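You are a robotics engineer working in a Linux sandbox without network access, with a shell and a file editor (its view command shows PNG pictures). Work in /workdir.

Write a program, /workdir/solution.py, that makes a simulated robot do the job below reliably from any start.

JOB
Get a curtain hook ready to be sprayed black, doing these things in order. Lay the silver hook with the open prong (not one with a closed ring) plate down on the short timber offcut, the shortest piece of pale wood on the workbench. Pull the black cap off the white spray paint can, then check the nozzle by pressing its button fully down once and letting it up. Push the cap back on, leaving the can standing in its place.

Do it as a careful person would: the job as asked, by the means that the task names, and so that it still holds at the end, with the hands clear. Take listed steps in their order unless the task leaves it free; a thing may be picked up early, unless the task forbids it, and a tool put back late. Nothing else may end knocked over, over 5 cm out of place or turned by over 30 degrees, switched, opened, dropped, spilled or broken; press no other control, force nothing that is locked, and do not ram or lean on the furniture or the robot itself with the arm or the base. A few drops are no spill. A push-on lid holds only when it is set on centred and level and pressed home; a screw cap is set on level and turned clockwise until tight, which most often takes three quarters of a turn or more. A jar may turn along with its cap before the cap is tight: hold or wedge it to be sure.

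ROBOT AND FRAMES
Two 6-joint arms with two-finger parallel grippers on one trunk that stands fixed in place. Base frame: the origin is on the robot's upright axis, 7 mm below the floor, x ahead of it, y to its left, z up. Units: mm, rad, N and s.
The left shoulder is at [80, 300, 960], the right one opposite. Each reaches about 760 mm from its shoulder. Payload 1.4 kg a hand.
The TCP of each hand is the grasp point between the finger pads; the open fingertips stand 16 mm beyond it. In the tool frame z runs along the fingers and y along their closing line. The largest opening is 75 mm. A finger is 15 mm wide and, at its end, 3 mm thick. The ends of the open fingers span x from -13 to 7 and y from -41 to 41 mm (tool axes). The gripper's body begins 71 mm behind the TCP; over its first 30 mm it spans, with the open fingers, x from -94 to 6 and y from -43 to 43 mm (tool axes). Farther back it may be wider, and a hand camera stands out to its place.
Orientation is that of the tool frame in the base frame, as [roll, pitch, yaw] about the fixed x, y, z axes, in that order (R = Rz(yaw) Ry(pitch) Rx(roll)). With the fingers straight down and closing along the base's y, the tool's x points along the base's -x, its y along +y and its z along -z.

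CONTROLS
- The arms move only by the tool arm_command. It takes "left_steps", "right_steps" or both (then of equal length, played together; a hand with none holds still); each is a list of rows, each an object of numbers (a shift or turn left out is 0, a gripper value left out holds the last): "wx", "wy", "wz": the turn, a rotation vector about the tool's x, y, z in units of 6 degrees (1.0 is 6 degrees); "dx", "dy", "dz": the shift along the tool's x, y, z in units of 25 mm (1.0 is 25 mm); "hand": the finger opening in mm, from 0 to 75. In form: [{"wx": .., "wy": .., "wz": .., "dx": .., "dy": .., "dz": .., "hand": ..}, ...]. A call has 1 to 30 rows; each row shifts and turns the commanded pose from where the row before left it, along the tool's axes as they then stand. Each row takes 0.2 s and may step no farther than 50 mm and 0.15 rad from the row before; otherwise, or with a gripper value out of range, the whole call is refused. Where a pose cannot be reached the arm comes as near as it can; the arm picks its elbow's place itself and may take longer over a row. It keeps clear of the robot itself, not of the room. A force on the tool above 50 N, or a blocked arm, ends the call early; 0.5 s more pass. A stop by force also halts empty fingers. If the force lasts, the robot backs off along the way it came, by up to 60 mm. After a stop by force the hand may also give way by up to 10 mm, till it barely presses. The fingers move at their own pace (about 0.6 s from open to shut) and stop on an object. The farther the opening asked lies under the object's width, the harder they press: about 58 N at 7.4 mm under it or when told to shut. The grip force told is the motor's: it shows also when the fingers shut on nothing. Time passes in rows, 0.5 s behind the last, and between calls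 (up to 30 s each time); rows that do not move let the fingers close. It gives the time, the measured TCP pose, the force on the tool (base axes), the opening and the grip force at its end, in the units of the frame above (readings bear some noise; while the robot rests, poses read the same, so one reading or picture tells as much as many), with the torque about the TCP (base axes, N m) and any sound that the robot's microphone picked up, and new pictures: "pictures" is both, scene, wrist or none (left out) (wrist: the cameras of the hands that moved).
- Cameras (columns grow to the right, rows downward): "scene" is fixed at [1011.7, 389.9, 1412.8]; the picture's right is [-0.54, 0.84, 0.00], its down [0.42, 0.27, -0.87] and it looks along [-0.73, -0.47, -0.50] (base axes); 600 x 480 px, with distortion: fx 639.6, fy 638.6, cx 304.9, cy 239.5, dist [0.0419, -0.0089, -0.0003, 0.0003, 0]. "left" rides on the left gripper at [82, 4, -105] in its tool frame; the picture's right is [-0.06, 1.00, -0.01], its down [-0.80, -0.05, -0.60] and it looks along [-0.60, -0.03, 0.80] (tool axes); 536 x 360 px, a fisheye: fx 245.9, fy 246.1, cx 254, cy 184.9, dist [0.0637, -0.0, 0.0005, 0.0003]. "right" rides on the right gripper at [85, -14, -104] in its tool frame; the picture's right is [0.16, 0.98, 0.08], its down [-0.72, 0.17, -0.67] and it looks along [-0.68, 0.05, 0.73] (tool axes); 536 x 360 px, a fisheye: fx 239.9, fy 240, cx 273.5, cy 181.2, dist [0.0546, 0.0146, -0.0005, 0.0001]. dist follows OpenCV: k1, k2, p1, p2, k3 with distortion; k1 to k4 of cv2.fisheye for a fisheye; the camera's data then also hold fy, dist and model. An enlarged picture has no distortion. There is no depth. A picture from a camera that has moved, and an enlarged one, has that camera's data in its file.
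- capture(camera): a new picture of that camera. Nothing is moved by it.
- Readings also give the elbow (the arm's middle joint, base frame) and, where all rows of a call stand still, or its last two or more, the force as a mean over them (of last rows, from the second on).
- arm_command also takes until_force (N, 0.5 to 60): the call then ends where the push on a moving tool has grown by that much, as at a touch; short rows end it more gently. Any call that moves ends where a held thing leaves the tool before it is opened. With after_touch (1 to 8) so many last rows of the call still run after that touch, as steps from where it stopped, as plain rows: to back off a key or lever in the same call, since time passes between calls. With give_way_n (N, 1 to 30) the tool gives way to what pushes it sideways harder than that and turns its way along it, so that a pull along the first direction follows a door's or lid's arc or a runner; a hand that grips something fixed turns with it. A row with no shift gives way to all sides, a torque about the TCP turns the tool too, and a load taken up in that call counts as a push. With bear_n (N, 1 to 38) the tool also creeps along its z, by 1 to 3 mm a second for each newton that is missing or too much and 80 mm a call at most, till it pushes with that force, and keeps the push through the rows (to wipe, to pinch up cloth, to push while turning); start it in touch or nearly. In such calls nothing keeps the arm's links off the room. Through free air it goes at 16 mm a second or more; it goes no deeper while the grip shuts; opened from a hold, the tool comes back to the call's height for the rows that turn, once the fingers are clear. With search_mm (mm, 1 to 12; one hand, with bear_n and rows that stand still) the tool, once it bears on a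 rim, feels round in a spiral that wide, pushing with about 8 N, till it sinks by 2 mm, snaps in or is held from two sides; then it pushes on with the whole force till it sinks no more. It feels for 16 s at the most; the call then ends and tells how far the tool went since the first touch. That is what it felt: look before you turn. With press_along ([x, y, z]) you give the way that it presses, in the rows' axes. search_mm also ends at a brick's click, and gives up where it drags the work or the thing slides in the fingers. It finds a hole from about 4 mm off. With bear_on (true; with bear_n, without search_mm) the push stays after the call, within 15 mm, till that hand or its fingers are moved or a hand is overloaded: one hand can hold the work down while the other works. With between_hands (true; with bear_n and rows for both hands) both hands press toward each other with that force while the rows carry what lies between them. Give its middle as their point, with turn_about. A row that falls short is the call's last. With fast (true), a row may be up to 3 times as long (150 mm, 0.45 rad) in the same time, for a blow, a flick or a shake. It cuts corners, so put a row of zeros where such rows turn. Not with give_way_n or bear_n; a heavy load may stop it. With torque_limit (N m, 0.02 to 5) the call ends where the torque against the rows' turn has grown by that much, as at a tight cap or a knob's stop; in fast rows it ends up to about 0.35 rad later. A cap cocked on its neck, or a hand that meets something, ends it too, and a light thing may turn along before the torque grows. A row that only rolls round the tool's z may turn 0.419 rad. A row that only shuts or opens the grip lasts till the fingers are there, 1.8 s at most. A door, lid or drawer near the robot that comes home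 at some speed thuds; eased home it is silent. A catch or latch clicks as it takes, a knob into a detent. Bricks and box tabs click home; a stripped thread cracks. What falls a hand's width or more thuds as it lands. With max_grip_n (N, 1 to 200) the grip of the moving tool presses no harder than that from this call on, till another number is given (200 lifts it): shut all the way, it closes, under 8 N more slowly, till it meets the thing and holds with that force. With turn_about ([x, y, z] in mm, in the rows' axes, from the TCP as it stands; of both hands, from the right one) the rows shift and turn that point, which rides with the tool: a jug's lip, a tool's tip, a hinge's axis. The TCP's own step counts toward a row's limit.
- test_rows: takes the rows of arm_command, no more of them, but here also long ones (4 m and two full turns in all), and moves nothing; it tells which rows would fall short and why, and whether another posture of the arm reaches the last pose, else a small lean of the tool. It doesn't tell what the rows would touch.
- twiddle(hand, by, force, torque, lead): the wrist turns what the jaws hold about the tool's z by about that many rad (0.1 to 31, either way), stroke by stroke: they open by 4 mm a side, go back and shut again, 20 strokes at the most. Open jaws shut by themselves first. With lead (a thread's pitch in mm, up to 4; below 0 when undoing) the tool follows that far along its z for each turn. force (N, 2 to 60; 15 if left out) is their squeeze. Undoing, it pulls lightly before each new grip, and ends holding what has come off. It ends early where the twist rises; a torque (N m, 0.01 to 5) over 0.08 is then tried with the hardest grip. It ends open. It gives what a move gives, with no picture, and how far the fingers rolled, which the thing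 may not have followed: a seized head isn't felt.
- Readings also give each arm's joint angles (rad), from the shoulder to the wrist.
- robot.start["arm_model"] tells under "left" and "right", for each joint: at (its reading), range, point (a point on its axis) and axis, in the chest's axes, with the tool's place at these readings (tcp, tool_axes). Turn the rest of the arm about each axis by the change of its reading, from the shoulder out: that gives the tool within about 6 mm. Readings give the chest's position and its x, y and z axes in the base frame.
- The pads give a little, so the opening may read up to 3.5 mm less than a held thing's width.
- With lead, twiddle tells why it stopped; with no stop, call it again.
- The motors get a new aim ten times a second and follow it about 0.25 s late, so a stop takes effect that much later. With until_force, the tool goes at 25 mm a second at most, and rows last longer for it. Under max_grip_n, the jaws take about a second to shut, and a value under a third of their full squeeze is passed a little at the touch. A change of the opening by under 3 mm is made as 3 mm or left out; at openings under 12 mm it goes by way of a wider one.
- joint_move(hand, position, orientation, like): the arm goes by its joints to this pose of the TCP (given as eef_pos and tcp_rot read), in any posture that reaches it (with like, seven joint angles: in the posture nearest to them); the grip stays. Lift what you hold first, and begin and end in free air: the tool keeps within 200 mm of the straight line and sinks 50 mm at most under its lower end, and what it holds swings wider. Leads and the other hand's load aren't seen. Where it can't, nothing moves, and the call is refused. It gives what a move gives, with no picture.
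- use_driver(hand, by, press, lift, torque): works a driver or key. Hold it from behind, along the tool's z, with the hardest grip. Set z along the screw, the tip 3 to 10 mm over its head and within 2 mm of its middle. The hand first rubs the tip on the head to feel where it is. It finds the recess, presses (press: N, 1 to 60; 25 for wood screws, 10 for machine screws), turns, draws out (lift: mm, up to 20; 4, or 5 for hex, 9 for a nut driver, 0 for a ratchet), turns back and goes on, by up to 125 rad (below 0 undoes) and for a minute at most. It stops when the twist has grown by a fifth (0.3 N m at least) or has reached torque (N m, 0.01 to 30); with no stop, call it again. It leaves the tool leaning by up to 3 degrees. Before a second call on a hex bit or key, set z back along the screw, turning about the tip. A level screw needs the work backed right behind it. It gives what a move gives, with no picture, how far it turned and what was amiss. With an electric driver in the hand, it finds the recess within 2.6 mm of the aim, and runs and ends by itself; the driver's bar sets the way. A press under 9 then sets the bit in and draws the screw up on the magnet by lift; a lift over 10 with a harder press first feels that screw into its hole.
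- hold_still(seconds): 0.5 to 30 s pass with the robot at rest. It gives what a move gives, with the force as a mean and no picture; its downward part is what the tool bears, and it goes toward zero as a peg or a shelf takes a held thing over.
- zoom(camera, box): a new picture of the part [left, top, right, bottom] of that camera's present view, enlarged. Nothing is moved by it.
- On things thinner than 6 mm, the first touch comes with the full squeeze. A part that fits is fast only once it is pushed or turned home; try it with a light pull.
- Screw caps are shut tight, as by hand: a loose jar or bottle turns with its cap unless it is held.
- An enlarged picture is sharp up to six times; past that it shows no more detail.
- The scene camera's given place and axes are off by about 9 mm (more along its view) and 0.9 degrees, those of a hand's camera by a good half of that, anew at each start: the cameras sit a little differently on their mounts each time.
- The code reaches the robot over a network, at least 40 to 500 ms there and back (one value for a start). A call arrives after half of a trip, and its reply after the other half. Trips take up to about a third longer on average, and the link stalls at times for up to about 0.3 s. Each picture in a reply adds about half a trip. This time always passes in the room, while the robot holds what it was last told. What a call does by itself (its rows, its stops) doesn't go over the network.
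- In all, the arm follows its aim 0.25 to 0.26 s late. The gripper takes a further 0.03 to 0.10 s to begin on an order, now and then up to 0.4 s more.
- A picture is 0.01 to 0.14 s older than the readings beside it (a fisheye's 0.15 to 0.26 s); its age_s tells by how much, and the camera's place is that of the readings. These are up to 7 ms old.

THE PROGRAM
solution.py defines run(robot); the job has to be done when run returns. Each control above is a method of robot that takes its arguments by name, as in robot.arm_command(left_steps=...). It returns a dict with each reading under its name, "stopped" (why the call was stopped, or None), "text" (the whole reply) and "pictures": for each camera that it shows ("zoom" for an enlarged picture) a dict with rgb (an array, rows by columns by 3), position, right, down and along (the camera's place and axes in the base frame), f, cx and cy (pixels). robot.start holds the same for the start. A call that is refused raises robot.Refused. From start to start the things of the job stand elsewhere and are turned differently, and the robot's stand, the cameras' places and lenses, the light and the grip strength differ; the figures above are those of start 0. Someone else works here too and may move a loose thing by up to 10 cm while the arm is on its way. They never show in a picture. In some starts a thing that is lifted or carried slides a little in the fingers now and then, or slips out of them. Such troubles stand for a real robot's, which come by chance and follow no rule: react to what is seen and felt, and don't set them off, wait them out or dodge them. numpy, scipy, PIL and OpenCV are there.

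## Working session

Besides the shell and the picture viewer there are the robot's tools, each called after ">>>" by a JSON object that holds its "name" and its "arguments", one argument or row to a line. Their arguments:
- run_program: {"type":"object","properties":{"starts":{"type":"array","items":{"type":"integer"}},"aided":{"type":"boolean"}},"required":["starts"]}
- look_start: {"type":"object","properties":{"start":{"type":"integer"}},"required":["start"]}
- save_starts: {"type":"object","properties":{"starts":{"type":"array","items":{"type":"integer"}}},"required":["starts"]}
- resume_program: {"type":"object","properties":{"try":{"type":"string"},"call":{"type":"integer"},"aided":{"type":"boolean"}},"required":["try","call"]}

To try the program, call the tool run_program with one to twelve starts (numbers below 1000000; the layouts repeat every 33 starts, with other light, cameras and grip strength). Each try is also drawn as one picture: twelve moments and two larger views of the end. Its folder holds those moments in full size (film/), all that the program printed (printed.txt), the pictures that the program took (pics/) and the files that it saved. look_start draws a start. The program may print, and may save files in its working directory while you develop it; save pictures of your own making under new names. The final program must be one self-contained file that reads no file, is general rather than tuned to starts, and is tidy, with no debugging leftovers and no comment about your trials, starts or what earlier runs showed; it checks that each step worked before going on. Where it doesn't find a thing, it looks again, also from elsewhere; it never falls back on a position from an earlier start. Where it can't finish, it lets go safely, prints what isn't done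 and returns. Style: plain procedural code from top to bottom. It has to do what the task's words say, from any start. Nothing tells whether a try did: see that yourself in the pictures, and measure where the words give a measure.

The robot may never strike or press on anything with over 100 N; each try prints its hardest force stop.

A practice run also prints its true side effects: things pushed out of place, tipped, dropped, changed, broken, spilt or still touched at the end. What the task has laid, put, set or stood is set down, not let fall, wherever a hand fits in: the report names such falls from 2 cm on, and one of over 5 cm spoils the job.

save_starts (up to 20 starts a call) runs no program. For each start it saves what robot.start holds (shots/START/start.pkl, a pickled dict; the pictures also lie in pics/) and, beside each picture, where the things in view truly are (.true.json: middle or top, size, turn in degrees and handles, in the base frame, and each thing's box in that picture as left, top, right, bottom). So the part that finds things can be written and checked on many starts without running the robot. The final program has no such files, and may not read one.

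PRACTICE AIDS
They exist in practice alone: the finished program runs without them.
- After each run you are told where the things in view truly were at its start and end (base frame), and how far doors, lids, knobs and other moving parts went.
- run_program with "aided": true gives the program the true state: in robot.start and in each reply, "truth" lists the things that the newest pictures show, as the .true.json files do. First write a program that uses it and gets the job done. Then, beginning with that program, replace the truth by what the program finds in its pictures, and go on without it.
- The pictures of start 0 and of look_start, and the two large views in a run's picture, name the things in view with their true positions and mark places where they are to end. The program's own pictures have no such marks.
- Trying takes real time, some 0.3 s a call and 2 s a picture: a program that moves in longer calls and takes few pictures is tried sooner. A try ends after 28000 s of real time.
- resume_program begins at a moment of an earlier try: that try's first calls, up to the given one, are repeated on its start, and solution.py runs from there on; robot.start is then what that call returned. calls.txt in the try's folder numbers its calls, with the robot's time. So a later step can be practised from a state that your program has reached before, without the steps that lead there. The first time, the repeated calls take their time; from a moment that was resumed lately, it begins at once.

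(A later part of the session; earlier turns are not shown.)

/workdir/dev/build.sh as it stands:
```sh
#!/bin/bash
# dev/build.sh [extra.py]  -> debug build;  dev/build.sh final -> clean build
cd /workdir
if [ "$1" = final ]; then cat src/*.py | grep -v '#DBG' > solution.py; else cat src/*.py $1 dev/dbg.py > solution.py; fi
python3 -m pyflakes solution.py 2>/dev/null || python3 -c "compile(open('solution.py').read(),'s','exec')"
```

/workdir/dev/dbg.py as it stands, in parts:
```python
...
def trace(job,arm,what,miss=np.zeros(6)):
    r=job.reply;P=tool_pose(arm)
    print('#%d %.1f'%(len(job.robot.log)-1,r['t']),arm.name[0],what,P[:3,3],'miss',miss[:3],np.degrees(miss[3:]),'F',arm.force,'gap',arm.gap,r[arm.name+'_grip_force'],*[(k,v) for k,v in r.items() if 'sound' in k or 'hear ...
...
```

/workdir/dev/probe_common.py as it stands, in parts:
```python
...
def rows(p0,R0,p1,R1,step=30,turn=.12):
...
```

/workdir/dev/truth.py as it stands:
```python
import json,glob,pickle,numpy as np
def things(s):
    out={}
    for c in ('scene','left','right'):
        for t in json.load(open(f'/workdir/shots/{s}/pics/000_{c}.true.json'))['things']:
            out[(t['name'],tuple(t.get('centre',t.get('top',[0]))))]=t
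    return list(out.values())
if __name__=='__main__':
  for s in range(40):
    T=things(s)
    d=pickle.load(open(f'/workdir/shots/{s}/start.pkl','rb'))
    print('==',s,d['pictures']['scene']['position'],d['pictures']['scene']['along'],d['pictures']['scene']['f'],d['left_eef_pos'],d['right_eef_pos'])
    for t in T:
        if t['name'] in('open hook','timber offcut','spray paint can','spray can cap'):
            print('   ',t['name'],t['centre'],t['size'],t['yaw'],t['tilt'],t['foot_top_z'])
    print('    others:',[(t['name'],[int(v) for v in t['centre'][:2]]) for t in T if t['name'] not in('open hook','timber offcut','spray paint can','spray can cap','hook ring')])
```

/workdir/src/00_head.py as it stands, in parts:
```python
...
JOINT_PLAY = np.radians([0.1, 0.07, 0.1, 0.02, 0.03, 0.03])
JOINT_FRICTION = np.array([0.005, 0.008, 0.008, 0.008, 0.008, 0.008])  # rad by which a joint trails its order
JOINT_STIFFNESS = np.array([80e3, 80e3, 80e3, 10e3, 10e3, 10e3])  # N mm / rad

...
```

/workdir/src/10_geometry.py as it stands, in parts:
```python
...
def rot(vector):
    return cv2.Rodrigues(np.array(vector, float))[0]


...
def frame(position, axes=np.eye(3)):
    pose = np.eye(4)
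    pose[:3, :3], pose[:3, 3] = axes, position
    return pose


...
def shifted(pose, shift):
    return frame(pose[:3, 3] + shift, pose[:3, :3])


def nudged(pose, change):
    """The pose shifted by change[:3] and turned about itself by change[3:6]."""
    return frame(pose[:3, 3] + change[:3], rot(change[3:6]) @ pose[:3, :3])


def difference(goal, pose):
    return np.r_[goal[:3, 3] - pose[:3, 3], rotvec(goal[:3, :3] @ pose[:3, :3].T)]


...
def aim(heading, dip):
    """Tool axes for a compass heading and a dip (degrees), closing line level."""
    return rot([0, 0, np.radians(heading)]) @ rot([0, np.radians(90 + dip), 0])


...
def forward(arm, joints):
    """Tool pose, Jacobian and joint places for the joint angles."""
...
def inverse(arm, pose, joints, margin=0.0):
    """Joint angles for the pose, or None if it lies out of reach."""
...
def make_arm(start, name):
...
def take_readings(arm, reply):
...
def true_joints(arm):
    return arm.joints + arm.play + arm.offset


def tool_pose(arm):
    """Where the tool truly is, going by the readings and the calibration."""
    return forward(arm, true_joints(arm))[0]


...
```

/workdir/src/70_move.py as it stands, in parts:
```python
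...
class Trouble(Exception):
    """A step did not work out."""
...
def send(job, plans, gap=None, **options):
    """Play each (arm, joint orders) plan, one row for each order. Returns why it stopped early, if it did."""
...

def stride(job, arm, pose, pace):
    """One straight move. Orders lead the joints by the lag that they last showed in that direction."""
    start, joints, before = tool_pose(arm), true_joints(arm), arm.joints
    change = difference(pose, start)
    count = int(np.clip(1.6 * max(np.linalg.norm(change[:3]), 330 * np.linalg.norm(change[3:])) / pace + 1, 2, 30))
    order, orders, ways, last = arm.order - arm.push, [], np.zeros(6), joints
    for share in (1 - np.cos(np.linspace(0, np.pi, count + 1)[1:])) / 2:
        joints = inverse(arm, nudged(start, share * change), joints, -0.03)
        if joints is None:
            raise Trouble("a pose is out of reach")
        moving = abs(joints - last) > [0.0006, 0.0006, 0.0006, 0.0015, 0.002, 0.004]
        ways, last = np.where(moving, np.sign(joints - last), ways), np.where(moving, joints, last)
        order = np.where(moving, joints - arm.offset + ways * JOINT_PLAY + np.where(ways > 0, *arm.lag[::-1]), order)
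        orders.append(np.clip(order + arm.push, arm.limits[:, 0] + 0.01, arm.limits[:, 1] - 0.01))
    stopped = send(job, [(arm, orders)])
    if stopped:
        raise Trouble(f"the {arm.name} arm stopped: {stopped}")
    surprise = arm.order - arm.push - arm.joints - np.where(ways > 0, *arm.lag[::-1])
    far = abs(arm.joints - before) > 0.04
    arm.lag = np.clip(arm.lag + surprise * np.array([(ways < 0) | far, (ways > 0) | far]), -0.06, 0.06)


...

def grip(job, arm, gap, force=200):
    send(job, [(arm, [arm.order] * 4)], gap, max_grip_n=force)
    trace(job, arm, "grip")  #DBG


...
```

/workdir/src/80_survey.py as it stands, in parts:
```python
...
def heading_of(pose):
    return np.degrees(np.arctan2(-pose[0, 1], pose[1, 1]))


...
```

View /workdir/dev/m.png

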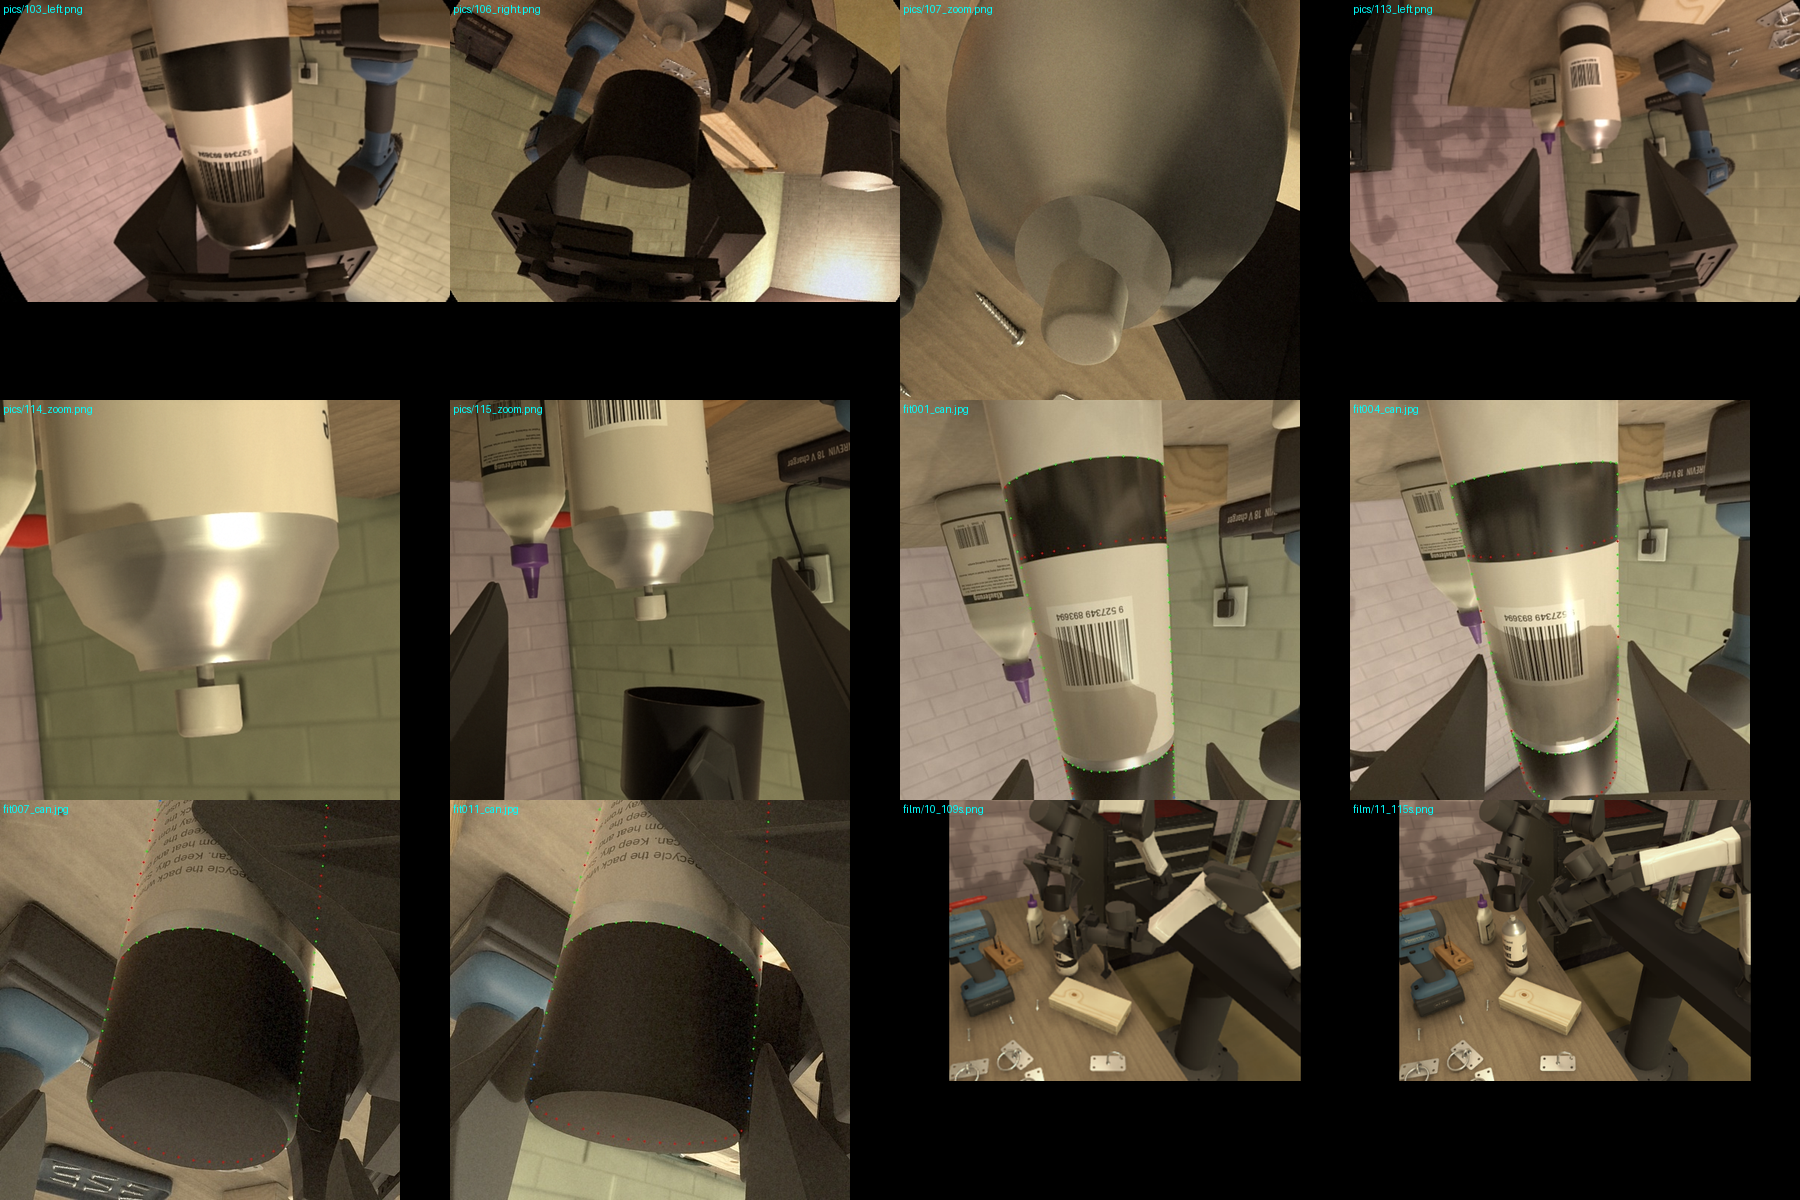

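```bash
cd /workdir
cat >> dev/lib.py <<'E'
def load(p):
    log,S=pickle.load(open(glob.glob(f'/workdir/runs/{p}*')[0]+'/log.pkl','rb'))[:2]
    def fat(d):
        v=Record(**d);v.log=np.log(cv2.GaussianBlur(v.rgb.astype(np.float32),(0,0),.7)+12);v.clear=v.clear.astype('f4');return v
    return log,[(l,[fat(d) for d in vs],P) for l,vs,P in S]
def joint_log(log,h):
    a=make_arm(log[0][2],h);P=forward(a,a.order)[0];q=a.order;out=[]
    for i,(n,k,r) in enumerate(log):
        if h+'_steps' not in k: continue
        Q=[]
        for w in k[h+'_steps']:
            P=P@frame(25*np.array([w.get(c,0) for c in('dx','dy','dz')]),rot(np.radians(6)*np.array([w.get(c,0) for c in('wx','wy','wz')])));q=inverse(a,P,q,-.2);Q.append(q)
        take_readings(a,r);out.append((i,np.array(Q),a.joints,forward(a,a.joints)[1].T@np.r_[a.force,1000*np.array(r[h+'_moment'])]/1000))
    return out
E
cd dev && cat > t9.py <<'E'
from lib import *
np.set_printoptions(formatter={'float':lambda v:'%6.1f'%v})
log,S=load(sys.argv[1]);J=joint_log(log,sys.argv[2])
for (i0,Q0,q0,_),(i,Q,q,tq) in zip(J,J[1:]):
    if int(sys.argv[3])<=i<=int(sys.argv[4]): print(i,len(Q),'dord',(Q[-1]-Q0[-1])*1e3,'dq',(q-q0)*1e3,'lag',(Q[-1]-q)*1e3)
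E
python3 t9.py 008 right 53 80; python3 t9.py 008 left 29 45
```

```text
53 12 dord [ 641.3  550.9 -616.9  -87.3 -117.3 -117.1] dq [ 628.6  565.3 -645.9  -73.3 -123.5 -118.7] lag [   3.3   -2.5   19.2  -11.8   -5.6   -9.1]
54 2 dord [   6.4  -92.9  214.8 -144.2   17.6    0.0] dq [   7.8  -71.8  206.8 -135.6    8.9   -1.1] lag [   1.9  -23.6   27.3  -20.5    3.1   -8.0]
56 2 dord [  -0.0   52.7  -52.4   23.9   -0.0   16.5] dq [   0.8   16.3  -24.2    6.5    1.5    7.0] lag [   1.1   12.9   -1.0   -3.1    1.7    1.5]
57 2 dord [  -0.0   13.4  -18.1    6.9  -10.6    0.0] dq [   0.6   10.0    0.3   -4.9    0.4    1.1] lag [   0.5   16.3  -19.4    8.7   -9.2    0.4]
58 2 dord [  -8.0    3.4  -18.3   11.8   -3.6   -0.0] dq [  -4.6   10.2  -30.7   17.9   -1.9   -0.8] lag [  -2.9    9.4   -7.1    2.6  -11.0    1.2]
60 3 dord [  15.7    6.1  107.6 -101.4   -0.0    0.0] dq [   6.8    8.9   87.0  -88.0   -5.6   -0.0] lag [   6.0    6.6   13.5  -10.8   -5.4    1.3]
61 2 dord [   4.1  -35.7  -51.5   33.4   16.8    0.0] dq [   3.8   -8.6  -33.1   17.2    5.6    0.7] lag [   6.3  -20.5   -4.8    5.4    5.8    0.6]
62 2 dord [   0.0   32.7   38.0  -23.8    2.7   -0.0] dq [   3.9    7.5   19.9  -14.0    5.4    2.1] lag [   2.4    4.7   13.3   -4.5    3.1   -1.6]
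63 2 dord [ -12.4  -29.4   -0.1   17.0  -17.9    0.0] dq [  -6.0   -7.6   10.0    8.1   -9.3   -1.2] lag [  -4.0  -17.1    3.2    4.4   -5.5   -0.3]
64 2 dord [  -1.1   27.6  -22.0   -0.0   15.1    0.0] dq [  -2.8    0.7    0.4   -2.6    6.5    1.3] lag [  -2.3    9.8  -19.2    7.0    3.1   -1.6]
65 2 dord [  13.8    5.1  -14.3   -0.0   -0.0   -0.0] dq [   6.0   14.0  -43.8   12.1    2.0   -2.4] lag [   5.5    1.0   10.2   -5.1    1.1    0.8]
67 3 dord [   9.0   14.0   90.5  -60.2    4.6   10.7] dq [   8.9    4.0   98.7  -60.6    0.5    6.9] lag [   5.6   11.0    2.0   -4.8    5.2    4.5]
68 2 dord [  -0.0   10.0  -76.6   -0.0    2.1    5.9] dq [   0.8   10.6  -62.6   -1.1    3.7    5.5] lag [   4.7   10.5  -12.1   -3.7    3.6    4.9]
69 2 dord [ -11.3   -0.0   54.4   -0.0    0.0    0.0] dq [  -2.9    3.8   44.4   -7.7    4.0    5.6] lag [  -3.7    6.7   -2.0    4.0   -0.4   -0.7]
70 2 dord [  -1.4  -30.6  -58.4    9.3  -11.8  -14.6] dq [   0.3   -3.2  -69.6   20.8   -6.3  -11.3] lag [  -5.4  -20.6    9.2   -7.5   -5.8   -4.1]
71 2 dord [  -1.7   -3.6   79.6   -9.6    0.0   15.0] dq [  -4.1  -13.1   85.1  -16.1   -3.7    3.7] lag [  -2.9  -11.1    3.7   -1.1   -2.1    7.2]
72 2 dord [  14.4   33.6  -73.9   -2.0   10.2   -0.0] dq [   5.9   17.2  -70.6   -0.3    2.5    4.2] lag [   5.6    5.3    0.4   -2.8    5.6    3.0]
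74 3 dord [   6.6   19.3   85.5  -40.2    3.9   -0.0] dq [   6.2   12.0   63.3  -36.1   12.2    2.0] lag [   6.0   12.6   22.7   -6.9   -2.7    0.9]
75 2 dord [   0.0    7.2  -46.1   -5.9  -11.2   -0.0] dq [   1.6    9.6  -15.9  -11.6   -5.0   -1.8] lag [   4.5   10.3   -7.6   -1.2   -8.9    2.8]
76 2 dord [ -12.0  -26.1   35.9    4.8   -3.1    0.0] dq [  -7.1  -10.4   25.8  -18.7   -5.1    3.3] lag [  -0.4   -5.5    2.5   22.4   -7.0   -0.5]
77 2 dord [  12.5   23.7  -33.6   25.1    0.0   -0.0] dq [   5.7    5.9  -23.1   35.2    1.5   -0.5] lag [   6.3   12.3   -8.0   12.2   -8.4    0.0]
78 2 dord [   0.0    2.2   -0.1  -24.1   -0.0    0.0] dq [   2.0    9.1  -10.8  -11.5   -0.2    0.1] lag [   4.3    5.4    2.7   -0.5   -8.2   -0.0]
79 2 dord [ -10.0  -20.3   13.5   -0.0    0.0    0.0] dq [  -4.9   -3.8    6.3   -3.3   -3.5   -1.5] lag [  -0.7  -11.0    9.9    2.8   -4.7    1.4]
29 9 dord [   8.3  231.8  263.1 -475.6   14.5    0.0] dq [   6.6  237.1  245.0 -482.4    9.6   -0.9] lag [   7.0    9.7    8.7  -10.2    8.3   -2.4]
31 2 dord [   9.0  -21.8  -54.0   58.0    4.4   -0.0] dq [  11.0   -1.9  -35.5   42.6   12.0    0.5] lag [   5.0  -10.1   -9.8    5.2    0.6   -2.9]
32 2 dord [  -6.3   -3.9   -2.5   -0.0   -6.0   -0.0] dq [  -2.8   -1.0   -4.0    5.1   -6.8   -0.4] lag [   1.5  -13.0   -8.4    0.1    1.4   -2.5]
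33 2 dord [  -2.7   -2.8   22.0  -17.3   -0.0    0.0] dq [  -1.2   -1.3    9.5  -12.5   -0.3   -0.3] lag [   0.0  -14.5    4.1   -4.6    1.7   -2.2]
34 2 dord [  -1.5   -1.6  -20.6   16.7   -0.0    0.0] dq [  -0.4   -1.7   -6.6   10.3    1.6   -0.0] lag [  -1.0  -14.4   -9.9    1.7    0.0   -2.2]
35 2 dord [  -1.1    0.0   -1.5  -10.5   -1.9   -0.0] dq [  -0.5   -1.0    0.3   -7.1   -0.6   -0.9] lag [  -1.6  -13.4  -11.8   -1.6   -1.3   -1.3]
37 5 dord [  17.6  140.1 -108.5   -2.9    7.8   14.2] dq [  13.1  115.0 -108.5  -10.4    6.0    7.8] lag [   2.9   11.7  -11.8    5.8    0.6    5.2]
38 2 dord [ -10.0    1.9   -0.0    3.2   -0.0    0.0] dq [  -4.3   -2.2   -2.7   14.2    2.8   -0.1] lag [  -2.8   15.8   -9.2   -5.1   -2.2    5.3]
40 3 dord [  16.3   85.7  -86.8    8.2    7.3   -0.0] dq [  10.8   89.8  -83.3   -5.5    4.5    4.3] lag [   2.7   11.8  -12.7    8.5    0.6    1.0]
41 2 dord [   0.0  -34.9   -0.8  -10.1    0.0  -11.0] dq [   0.6   -5.7   -2.3   -2.6    1.8   -5.0] lag [   2.1  -17.4  -11.2    1.0   -1.2   -4.9]
42 2 dord [  -9.2   -0.9   19.4    6.1   -0.0    0.0] dq [  -5.5   -2.9    1.8    3.4   -6.5    0.8] lag [  -1.6  -15.3    6.4    3.7    5.3   -5.7]
43 2 dord [   9.0   31.6    3.2    2.7    1.5   -0.0] dq [   4.4    3.3    1.2    2.6    1.5   -1.4] lag [   3.0   13.0    8.4    3.7    5.3   -4.3]
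44 2 dord [  -0.0    1.3    2.0   -0.0    4.7   -0.0] dq [   0.4    2.8    3.8    1.6    2.5    0.2] lag [   2.5   11.4    6.6    2.1    7.5   -4.5]
45 2 dord [   0.0  -30.8  -23.1    4.1    2.2   -0.0] dq [   0.5   -3.6  -10.1   13.5    6.6   -1.5] lag [   2.0  -15.8   -6.4   -7.3    3.1   -3.0]
```

```bash
cd /workdir && python3 - <<'E'
s=open('src/70_move.py').read()
a=s.index("def stride");b=s.index("def grip")
s=s[:a]+'''def stride(job, arm, pose, pace, tail):
    """One straight move that eases out over some extra rows. The orders lead each joint by its lag."""
    start, joints = tool_pose(arm), true_joints(arm)
    change = difference(pose, start)
    count = int(min(1.8 * max(np.linalg.norm(change[:3]), 330 * np.linalg.norm(change[3:])) / pace + tail, 30))
    order, orders, ways, last = arm.order - arm.push, [], np.zeros(6), joints
    for time in np.linspace(0, 1, count + 1)[1:]:
        joints = inverse(arm, nudged(start, (1 - (1 - time) ** 3 * (1 + 3 * time)) * change), joints, -0.03)
        if joints is None:
            raise Trouble("a pose is out of reach")
        moving = (abs(joints - last) > LEAST_TURN) | ((joints - last) * ways > 0)
        ways, last = np.where(moving, np.sign(joints - last), ways), np.where(moving, joints, last)
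        order = np.where(moving, joints - arm.offset + ways * JOINT_PLAY + np.where(ways < 0, *arm.lag), order)
        orders.append(np.clip(order + arm.push, arm.limits[:, 0] + 0.01, arm.limits[:, 1] - 0.01))
    stopped = send(job, [(arm, orders)])
    if stopped:
        raise Trouble(f"the {arm.name} arm stopped: {stopped}")
    return ways


def move(job, arm, pose, pace=25, within=None):
    """Go straight to a pose at up to pace mm a row; if told, close in on it till it is within so many mm."""
    for _ in range(5):
        ways = stride(job, arm, pose, pace, 8 if within else 3)
        miss = difference(pose, tool_pose(arm))
        trace(job, arm, "move", miss)  #DBG
        if not within:
            break
        arm.lag += 0.5 * np.clip(arm.order - arm.push - arm.joints - arm.lag, -0.008, 0.008) * [ways < 0, ways > 0]
        if np.linalg.norm(miss * [1, 1, 1, 60, 60, 60]) < within:
            break


'''+s[b:]
open('src/70_move.py','w').write(s)
s=open('src/00_head.py').read()
s=s.replace("[0.005, 0.008, 0.008, 0.008, 0.008, 0.008]","[0.004, 0.012, 0.010, 0.005, 0.005, 0.005]").replace("JOINT_STIFFNESS =","LEAST_TURN = np.array([0.0006, 0.0006, 0.0006, 0.0015, 0.002, 0.004])\nJOINT_STIFFNESS =")
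open('src/00_head.py','w').write(s)
E
cat > dev/exp2.py <<'E'

def run(robot):
    job=Record(robot=robot,arms=[make_arm(robot.start,n) for n in('left','right')]);L,R=job.arms
    arm=R
    (x, y), heading = tool_pose(arm)[:2, 3], heading_of(tool_pose(arm))
    move(job, arm, frame([x, y, 950], aim(heading, 86)))
    move(job, arm, frame([x, y, 1060], aim(heading, 60)))
    P=frame([500,-200,1060],aim(30,55));move(job,R,P)
    g=np.random.default_rng(0)
    for tail in(4,8,14):
      for size in(2,10):
        W=[];G=[];M=[]
        for i in range(10):
            Q=shifted(P,g.normal(size=3)*size);w=stride(job,R,Q,12,tail);W.append(w);G.append((R.order-R.joints)*1e3);M.append(difference(Q,tool_pose(R))[:3])
        W,G=np.array(W),np.array(G)
        m=lambda s:np.array([G[W[:,j]==s,j].mean() for j in range(6)])
        print(tail,size,m(-1),m(1),'sd',np.sqrt(((G-np.where(W<0,m(-1),m(1)))**2*(W!=0)).mean(0)),'miss',np.sqrt((np.array(M)**2).mean(0)))
E
dev/build.sh dev/exp2.py
```

```text
(no output)
```

>>> {"name": "run_program", "arguments": {
  "starts": [31,4,12],
  "aided": true
}}

```text
start 31: the program ran to its end; ended at 171 s after 63 calls; force stops 0; side effects: none; picture: runs/009_start31/film.png
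truly, at the start (base frame, mm): open hook middle [577.0, 197.0, 833.0], turned 150.0 degrees; timber offcut middle [540.0, 37.0, 829.0], turned 123.0 degrees; spray paint can middle [531.0, -137.0, 899.0], turned 102.0 degrees; glue bottle middle [555.0, -324.0, 897.0], turned 49.0 degrees; spray can cap middle [531.0, -137.0, 993.0], turned 102.0 degrees; pilot bit middle [684.0, -259.0, 867.0], turned -77.0 degrees; bit block middle [684.0, -259.0, 827.0], turned -77.0 degrees; long driver bit middle [694.0, -298.0, 857.0], turned -77.0 degrees; ring hook middle [734.0, 166.0, 820.0], turned -99.0 degrees; wood screw middle [657.0, -41.0, 813.0], turned -33.0 degrees; hook ring middle [756.0, 163.0, 815.0], turned to -7.0 degrees (shut -7.0, open 187.0); drill battery middle [760.0, -122.0, 839.0], turned -89.0 degrees; ring hook middle [747.0, 72.0, 820.0], turned -71.0 degrees; blue cordless drill middle [771.0, -122.0, 976.0], turned -89.0 degrees; drill battery middle [798.0, -452.0, 839.0], turned -131.0 degrees; wood screw middle [729.0, -32.0, 813.0], turned 168.0 degrees
truly, at the end (base frame, mm): open hook middle [577.0, 197.0, 833.0], turned 150.0 degrees; timber offcut middle [540.0, 37.0, 829.0], turned 123.0 degrees; spray paint can middle [531.0, -137.0, 899.0], turned 102.0 degrees; spray can cap middle [531.0, -137.0, 993.0], turned 102.0 degrees; glue bottle middle [555.0, -324.0, 897.0], turned 49.0 degrees; pilot bit middle [684.0, -259.0, 867.0], turned -77.0 degrees; blue cordless drill middle [771.0, -122.0, 976.0], turned -89.0 degrees; blue drill speed switch middle [778.0, -122.0, 1085.0], slid to 0.0 (shut 0.0, open 13.0); long driver bit middle [694.0, -298.0, 857.0], turned -77.0 degrees; bit block middle [684.0, -259.0, 827.0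], turned -77.0 degrees; blue drill direction switch middle [785.0, -127.0, 1007.0], slid to 5.0 (shut -5.0, open 5.0); blue drill trigger middle [807.0, -122.0, 984.0], slid to -0.0 (shut 0.0, open 9.0); wood screw middle [657.0, -41.0, 813.0], turned -33.0 degrees; drill battery middle [760.0, -122.0, 839.0], turned -89.0 degrees; blue drill lamp switch middle [802.0, -115.0, 891.0], slid to 0.0 (shut 0.0, open 13.0); blue drill clutch collar middle [853.0, -121.0, 1050.0], turned to 120.0 degrees (shut 0.0, open 300.0)
truly, parts that move: hook ring turns from -7 (shut) to 187 (open) degrees: -7 at the start, -7 to -7 on the way, -7 at the end; hook ring turns from -7 (shut) to 187 (open) degrees: -7 at the start, -7 to -7 on the way, -7 at the end; blue drill direction switch slides from -5 (shut) to 5 (open) mm: 5 at the start, 5 to 5 on the way, 5 at the end; hook ring turns from -7 (shut) to 187 (open) degrees: -7 at the start, -7 to -7 on the way, -7 at the end; blue drill speed switch slides from 0 (shut) to 13 (open) mm: 0 at the start, 0 to 0 on the way, 0 at the end; blue drill trigger slides from 0 (shut) to 9 (open) mm: -0 at the start, -0 to -0 on the way, -0 at the end; blue drill lamp switch slides from 0 (shut) to 13 (open) mm: 0 at the start, 0 to 0 on the way, 0 at the end; blue drill clutch collar turns from 0 (shut) to 300 (open) degrees: 120 at the start, 120 to 120 on the way, 120 at the end
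#1 2.0 r move [ 397.7 -299.7  950.8] miss [-0.6  0.3 -0.8] [-0.1 -0.   0.2] F [-1.3 -0.4 -1.1] gap 75.0 0.1
#2 5.3 r move [ 394.5 -299.  1058.5] miss [ 2.6 -0.4  1.5] [-0.3 -0.4  0.1] F [1.4 0.6 0.7] gap 75.0 0.0
#3 9.0 r move [ 500.1 -200.1 1059.8] miss [-0.1  0.1  0.2] [ 0.3 -0.2  0. ] F [-3.4 -1.4 -1.4] gap 75.0 0.1
4 2 [ -3.9 -10.9  -7.1   2.2  -4.7  -3.4] [ 3.3  9.8 -2.3  6.4  1.9  4.6] sd [1.  2.7 5.6 2.5 2.1 0.6] miss [0.8 0.7 2.2]
4 10 [ -3.1 -15.1  -4.1  -7.1  -4.3  -6.1] [4.6 7.5 8.4 2.2 6.6 7.4] sd [0.9 2.7 5.4 4.4 2.  0.6] miss [0.7 0.6 1.6]
8 2 [ -2.  -15.8  -4.5  -7.1  -2.9  -5.7] [6.2 5.9 7.4 2.8 5.4 8. ] sd [1.3 3.  5.8 4.7 1.7 1.4] miss [0.7 1.  1.9]
8 10 [ -2.9 -13.2 -12.3   0.4  -5.6  -6.4] [6.8 9.5 0.4 7.6 7.1 7.4] sd [1.3 3.8 5.2 5.1 1.  2.2] miss [1.1 1.  2.4]
14 2 [ -1.9 -12.6 -13.9  -4.6  -6.1  -5.7] [3.8 9.1 0.8 9.7 3.5 2.5] sd [0.9 3.  5.1 4.  2.2 0.9] miss [1.2 1.2 3. ]
14 10 [ -2.5 -16.8 -11.1  -9.2  -7.   -3.7] [ 6.   8.3 10.7  8.9  6.5  7.2] sd [1.5 4.1 8.1 6.9 2.1 1.7] miss [1.1 0.9 2.2]
cpu 1 calls 64

start 4: the program ran to its end; ended at 188 s after 63 calls; force stops 0; side effects: none; picture: runs/009_start4/film.png
truly, at the start (base frame, mm): open hook middle [435.0, 253.0, 830.0], turned -168.0 degrees; timber offcut middle [470.0, 54.0, 826.0], turned -157.0 degrees; spray paint can middle [525.0, -185.0, 896.0], turned -39.0 degrees; spray can cap middle [525.0, -185.0, 990.0], turned -39.0 degrees; ring hook middle [638.0, 205.0, 817.0], turned -94.0 degrees; long driver bit middle [676.0, -277.0, 854.0], turned -134.0 degrees; hook ring middle [661.0, 203.0, 813.0], turned to -7.0 degrees (shut -7.0, open 187.0); drill battery middle [687.0, -393.0, 837.0], turned -77.0 degrees; pilot bit middle [704.0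, -248.0, 864.0], turned -134.0 degrees; bit block middle [704.0, -248.0, 824.0], turned -134.0 degrees; ring hook middle [649.0, 105.0, 817.0], turned -102.0 degrees; hook ring middle [671.0, 100.0, 813.0], turned to -7.0 degrees (shut -7.0, open 187.0); ring hook middle [742.0, 224.0, 817.0], turned -91.0 degrees; two-by-four middle [635.0, 576.0, 826.0], turned -87.0 degrees; wood screw middle [611.0, 10.0, 810.0], turned 8.0 degrees; drill battery middle [693.0, -77.0, 837.0], turned -82.0 degrees
truly, at the end (base frame, mm): open hook middle [435.0, 253.0, 830.0], turned -168.0 degrees; timber offcut middle [470.0, 54.0, 826.0], turned -157.0 degrees; spray paint can middle [525.0, -185.0, 896.0], turned -39.0 degrees; spray can cap middle [525.0, -185.0, 990.0], turned -39.0 degrees; blue cordless drill middle [704.0, -75.0, 974.0], turned -82.0 degrees; blue drill speed switch middle [711.0, -74.0, 1083.0], slid to 0.0 (shut 0.0, open 13.0); blue drill direction switch middle [719.0, -78.0, 1004.0], slid to 5.0 (shut -5.0, open 5.0); ring hook middle [638.0, 205.0, 817.0], turned -94.0 degrees; long driver bit middle [676.0, -277.0, 854.0], turned -134.0 degrees; blue drill trigger middle [740.0, -70.0, 982.0], slid to -0.0 (shut 0.0, open 9.0); pilot bit middle [704.0, -248.0, 864.0], turned -134.0 degrees; hook ring middle [661.0, 203.0, 813.0], turned to -7.0 degrees (shut -7.0, open 187.0); bit block middle [704.0, -248.0, 824.0], turned -134.0 degrees; blue drill clutch collar middle [785.0, -63.0, 1047.0], turned to 120.0 degrees (shut 0.0, open 300.0); blue drill lamp switch middle [734.0, -64.0, 888.0], slid to 0.0 (shut 0.0, open 13.0); drill battery middle [693.0, -77.0, 837.0], turned -82.0 degrees
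truly, parts that move: hook ring turns from -7 (shut) to 187 (open) degrees: -7 at the start, -7 to -7 on the way, -7 at the end; hook ring turns from -7 (shut) to 187 (open) degrees: -7 at the start, -7 to -7 on the way, -7 at the end; hook ring turns from -7 (shut) to 187 (open) degrees: -7 at the start, -7 to -7 on the way, -7 at the end; blue drill speed switch slides from 0 (shut) to 13 (open) mm: 0 at the start, 0 to 0 on the way, 0 at the end; blue drill direction switch slides from -5 (shut) to 5 (open) mm: 5 at the start, 5 to 5 on the way, 5 at the end; blue drill trigger slides from 0 (shut) to 9 (open) mm: -0 at the start, -0 to -0 on the way, -0 at the end; hook ring turns from -7 (shut) to 187 (open) degrees: -7 at the start, -7 to -7 on the way, -7 at the end; blue drill clutch collar turns from 0 (shut) to 300 (open) degrees: 120 at the start, 120 to 120 on the way, 120 at the end
#1 2.2 r move [ 395.9 -300.6  950.4] miss [-0.2 -0.2 -0.4] [ 0.1  0.  -0.2] F [ 0.8 -0.7 -0.8] gap 74.9 0.1
#2 5.7 r move [ 394.8 -302.3 1057.2] miss [0.9 1.5 2.8] [ 0.1 -0.8  0.1] F [-1.3  1.4 -3.1] gap 74.9 0.1
#3 9.6 r move [ 499.4 -199.9 1059.7] miss [ 0.6 -0.1  0.3] [ 0.1 -0.3 -0.1] F [-4.3 -1.7 -3.1] gap 74.9 0.0
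4 2 [ -3.2 -13.2  -3.9  -4.5  -3.2  -3. ] [ 3.6  7.3  6.3 -2.5  5.2  2.6] sd [0.7 2.7 4.1 3.1 1.1 1.1] miss [1.1 0.7 1.5]
4 10 [ -3.7 -14.2  -4.8  -9.7  -4.9  -4.3] [ 2.6  8.7 11.4  3.7  4.5  4.4] sd [0.7 4.4 6.3 3.4 2.4 1.9] miss [1.2 0.7 1.2]
8 2 [ -3.9 -15.7   4.5 -10.   -3.9  -3.1] [ 2.2  3.6 13.7 -4.9  3.4  6.8] sd [1.5 2.3 4.5 3.7 2.7 1.6] miss [0.8 0.6 1.5]
8 10 [ -4.2 -20.6  10.  -18.3  -7.   -3. ] [ 2.9 -1.1 24.  -6.5  4.4  8.5] sd [1.5 4.1 8.2 5.9 3.3 2.3] miss [1.1 0.5 0.7]
14 2 [ -2.6 -20.    8.9 -14.8  -4.6  -1.8] [ 3.3 -0.7 22.7 -0.8  2.6  9.5] sd [2.  4.4 5.9 5.4 3.4 1.7] miss [1.5 0.5 2.1]
14 10 [ -2.8 -23.1  14.5 -18.   -5.    1.9] [ 1.9 -4.6 24.5 -8.9  2.2  9.7] sd [1.4 2.8 3.7 3.6 2.  1.7] miss [1.6 0.7 1.2]
cpu 1 calls 64

start 12: the program ran to its end; ended at 166 s after 63 calls; force stops 0; side effects: none; picture: runs/009_start12/film.png
truly, at the start (base frame, mm): open hook middle [583.0, 76.0, 823.0], turned -31.0 degrees; timber offcut middle [537.0, -43.0, 819.0], turned -172.0 degrees; spray paint can middle [556.0, -262.0, 889.0], turned 14.0 degrees; spray can cap middle [556.0, -262.0, 983.0], turned 14.0 degrees; glue bottle middle [533.0, -452.0, 887.0], turned -170.0 degrees; long driver bit middle [691.0, -383.0, 847.0], turned -104.0 degrees; pilot bit middle [701.0, -344.0, 857.0], turned -104.0 degrees; bit block middle [701.0, -344.0, 817.0], turned -104.0 degrees; ring hook middle [741.0, 128.0, 810.0], turned -90.0 degrees; drill battery middle [763.0, -161.0, 830.0], turned -88.0 degrees; wood screw middle [724.0, -76.0, 803.0], turned 43.0 degrees; hook ring middle [764.0, 128.0, 806.0], turned to -7.0 degrees (shut -7.0, open 187.0); blue cordless drill middle [774.0, -161.0, 967.0], turned -88.0 degrees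; blue drill direction switch middle [788.0, -165.0, 997.0], slid to 5.0 (shut -5.0, open 5.0); blue drill lamp switch middle [805.0, -153.0, 881.0], slid to 0.0 (shut 0.0, open 13.0); two-by-four middle [782.0, 493.0, 819.0], turned -93.0 degrees
truly, at the end (base frame, mm): open hook middle [583.0, 76.0, 823.0], turned -31.0 degrees; timber offcut middle [537.0, -43.0, 819.0], turned -172.0 degrees; spray paint can middle [556.0, -262.0, 889.0], turned 14.0 degrees; spray can cap middle [556.0, -262.0, 983.0], turned 14.0 degrees; blue cordless drill middle [774.0, -161.0, 967.0], turned -88.0 degrees; blue drill speed switch middle [781.0, -161.0, 1076.0], slid to 0.0 (shut 0.0, open 13.0); blue drill direction switch middle [788.0, -165.0, 997.0], slid to 5.0 (shut -5.0, open 5.0); glue bottle middle [533.0, -452.0, 887.0], turned -170.0 degrees; pilot bit middle [701.0, -344.0, 857.0], turned -104.0 degrees; blue drill trigger middle [810.0, -160.0, 975.0], slid to -0.0 (shut 0.0, open 9.0); long driver bit middle [691.0, -383.0, 847.0], turned -104.0 degrees; bit block middle [701.0, -344.0, 817.0], turned -104.0 degrees; drill battery middle [763.0, -161.0, 830.0], turned -88.0 degrees; blue drill lamp switch middle [805.0, -153.0, 881.0], slid to 0.0 (shut 0.0, open 13.0); blue drill clutch collar middle [856.0, -158.0, 1040.0], turned to 120.0 degrees (shut 0.0, open 300.0); wood screw middle [724.0, -76.0, 803.0], turned 43.0 degrees
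truly, parts that move: hook ring turns from -7 (shut) to 187 (open) degrees: -7 at the start, -7 to -7 on the way, -7 at the end; blue drill direction switch slides from -5 (shut) to 5 (open) mm: 5 at the start, 5 to 5 on the way, 5 at the end; blue drill lamp switch slides from 0 (shut) to 13 (open) mm: 0 at the start, 0 to 0 on the way, 0 at the end; blue drill speed switch slides from 0 (shut) to 13 (open) mm: 0 at the start, 0 to 0 on the way, 0 at the end; blue drill trigger slides from 0 (shut) to 9 (open) mm: -0 at the start, -0 to -0 on the way, -0 at the end; blue drill clutch collar turns from 0 (shut) to 300 (open) degrees: 120 at the start, 120 to 120 on the way, 120 at the end
#1 2.0 r move [ 397.  -303.1  950.4] miss [-0.6  0.3 -0.4] [ 0.  -0.   0.2] F [ 3.   0.7 -0.7] gap 74.9 0.0
#2 5.2 r move [ 395.2 -301.7 1058.9] miss [ 1.2 -1.   1.1] [-0.3 -0.4  0.2] F [4.  0.3 3.1] gap 74.9 0.1
#3 8.8 r move [ 500.2 -198.7 1059.3] miss [-0.2 -1.3  0.7] [ 0.1 -0.1 -0. ] F [-4.9 -1.4 -3.3] gap 74.9 0.1
4 2 [ -4.9 -12.9  -9.9  -5.5  -4.3  -5.9] [ 1.5 11.1  3.6  4.7  2.9  1.7] sd [1.3 4.2 6.7 3.1 1.3 0.1] miss [0.8 0.8 1.7]
4 10 [ -5.4 -16.5   1.   -7.9  -8.1  -6. ] [ 1.   4.9 11.8  0.7  2.2  1.5] sd [1.6 3.7 6.2 4.2 3.6 1.7] miss [1.1 1.2 1.1]
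8 2 [ -4.1 -18.4   7.   -4.2  -6.3  -5.2] [ 1.5  0.5 11.9 -2.2  2.9  2.5] sd [1.3 3.8 5.4 3.7 1.7 1.1] miss [1.9 1.3 1.3]
8 10 [ -2.8 -15.3   5.8  -6.3  -7.8  -4.7] [ 2.7  1.1  9.8 -2.4  4.9  1.2] sd [1.3 2.2 3.6 3.3 3.1 2.2] miss [1.2 1.1 1.4]
14 2 [ -2.9 -17.4  -2.   -9.6  -5.2  -4.7] [ 2.9  5.3 11.5  2.7  5.4  5.5] sd [1.4 3.8 8.6 5.3 1.5 1.2] miss [2.1 0.6 2.2]
14 10 [ -3.5 -18.5   0.7 -10.   -8.6  -6.2] [ 4.5  4.1 15.   0.2  5.5  3. ] sd [1.  4.1 6.1 4.9 1.6 1.7] miss [1.2 0.7 1.4]
cpu 1 calls 64
```

```bash
cd /workdir; for d in runs/009*; do tail -7 $d/printed.txt; done
```

```text
4 2 [ -4.9 -12.9  -9.9  -5.5  -4.3  -5.9] [ 1.5 11.1  3.6  4.7  2.9  1.7] sd [1.3 4.2 6.7 3.1 1.3 0.1] miss [0.8 0.8 1.7]
4 10 [ -5.4 -16.5   1.   -7.9  -8.1  -6. ] [ 1.   4.9 11.8  0.7  2.2  1.5] sd [1.6 3.7 6.2 4.2 3.6 1.7] miss [1.1 1.2 1.1]
8 2 [ -4.1 -18.4   7.   -4.2  -6.3  -5.2] [ 1.5  0.5 11.9 -2.2  2.9  2.5] sd [1.3 3.8 5.4 3.7 1.7 1.1] miss [1.9 1.3 1.3]
8 10 [ -2.8 -15.3   5.8  -6.3  -7.8  -4.7] [ 2.7  1.1  9.8 -2.4  4.9  1.2] sd [1.3 2.2 3.6 3.3 3.1 2.2] miss [1.2 1.1 1.4]
14 2 [ -2.9 -17.4  -2.   -9.6  -5.2  -4.7] [ 2.9  5.3 11.5  2.7  5.4  5.5] sd [1.4 3.8 8.6 5.3 1.5 1.2] miss [2.1 0.6 2.2]
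14 10 [ -3.5 -18.5   0.7 -10.   -8.6  -6.2] [ 4.5  4.1 15.   0.2  5.5  3. ] sd [1.  4.1 6.1 4.9 1.6 1.7] miss [1.2 0.7 1.4]
cpu 1 calls 64
4 2 [ -3.9 -10.9  -7.1   2.2  -4.7  -3.4] [ 3.3  9.8 -2.3  6.4  1.9  4.6] sd [1.  2.7 5.6 2.5 2.1 0.6] miss [0.8 0.7 2.2]
4 10 [ -3.1 -15.1  -4.1  -7.1  -4.3  -6.1] [4.6 7.5 8.4 2.2 6.6 7.4] sd [0.9 2.7 5.4 4.4 2.  0.6] miss [0.7 0.6 1.6]
8 2 [ -2.  -15.8  -4.5  -7.1  -2.9  -5.7] [6.2 5.9 7.4 2.8 5.4 8. ] sd [1.3 3.  5.8 4.7 1.7 1.4] miss [0.7 1.  1.9]
8 10 [ -2.9 -13.2 -12.3   0.4  -5.6  -6.4] [6.8 9.5 0.4 7.6 7.1 7.4] sd [1.3 3.8 5.2 5.1 1.  2.2] miss [1.1 1.  2.4]
14 2 [ -1.9 -12.6 -13.9  -4.6  -6.1  -5.7] [3.8 9.1 0.8 9.7 3.5 2.5] sd [0.9 3.  5.1 4.  2.2 0.9] miss [1.2 1.2 3. ]
14 10 [ -2.5 -16.8 -11.1  -9.2  -7.   -3.7] [ 6.   8.3 10.7  8.9  6.5  7.2] sd [1.5 4.1 8.1 6.9 2.1 1.7] miss [1.1 0.9 2.2]
cpu 1 calls 64
4 2 [ -3.2 -13.2  -3.9  -4.5  -3.2  -3. ] [ 3.6  7.3  6.3 -2.5  5.2  2.6] sd [0.7 2.7 4.1 3.1 1.1 1.1] miss [1.1 0.7 1.5]
4 10 [ -3.7 -14.2  -4.8  -9.7  -4.9  -4.3] [ 2.6  8.7 11.4  3.7  4.5  4.4] sd [0.7 4.4 6.3 3.4 2.4 1.9] miss [1.2 0.7 1.2]
8 2 [ -3.9 -15.7   4.5 -10.   -3.9  -3.1] [ 2.2  3.6 13.7 -4.9  3.4  6.8] sd [1.5 2.3 4.5 3.7 2.7 1.6] miss [0.8 0.6 1.5]
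8 10 [ -4.2 -20.6  10.  -18.3  -7.   -3. ] [ 2.9 -1.1 24.  -6.5  4.4  8.5] sd [1.5 4.1 8.2 5.9 3.3 2.3] miss [1.1 0.5 0.7]
14 2 [ -2.6 -20.    8.9 -14.8  -4.6  -1.8] [ 3.3 -0.7 22.7 -0.8  2.6  9.5] sd [2.  4.4 5.9 5.4 3.4 1.7] miss [1.5 0.5 2.1]
14 10 [ -2.8 -23.1  14.5 -18.   -5.    1.9] [ 1.9 -4.6 24.5 -8.9  2.2  9.7] sd [1.4 2.8 3.7 3.6 2.  1.7] miss [1.6 0.7 1.2]
cpu 1 calls 64
```

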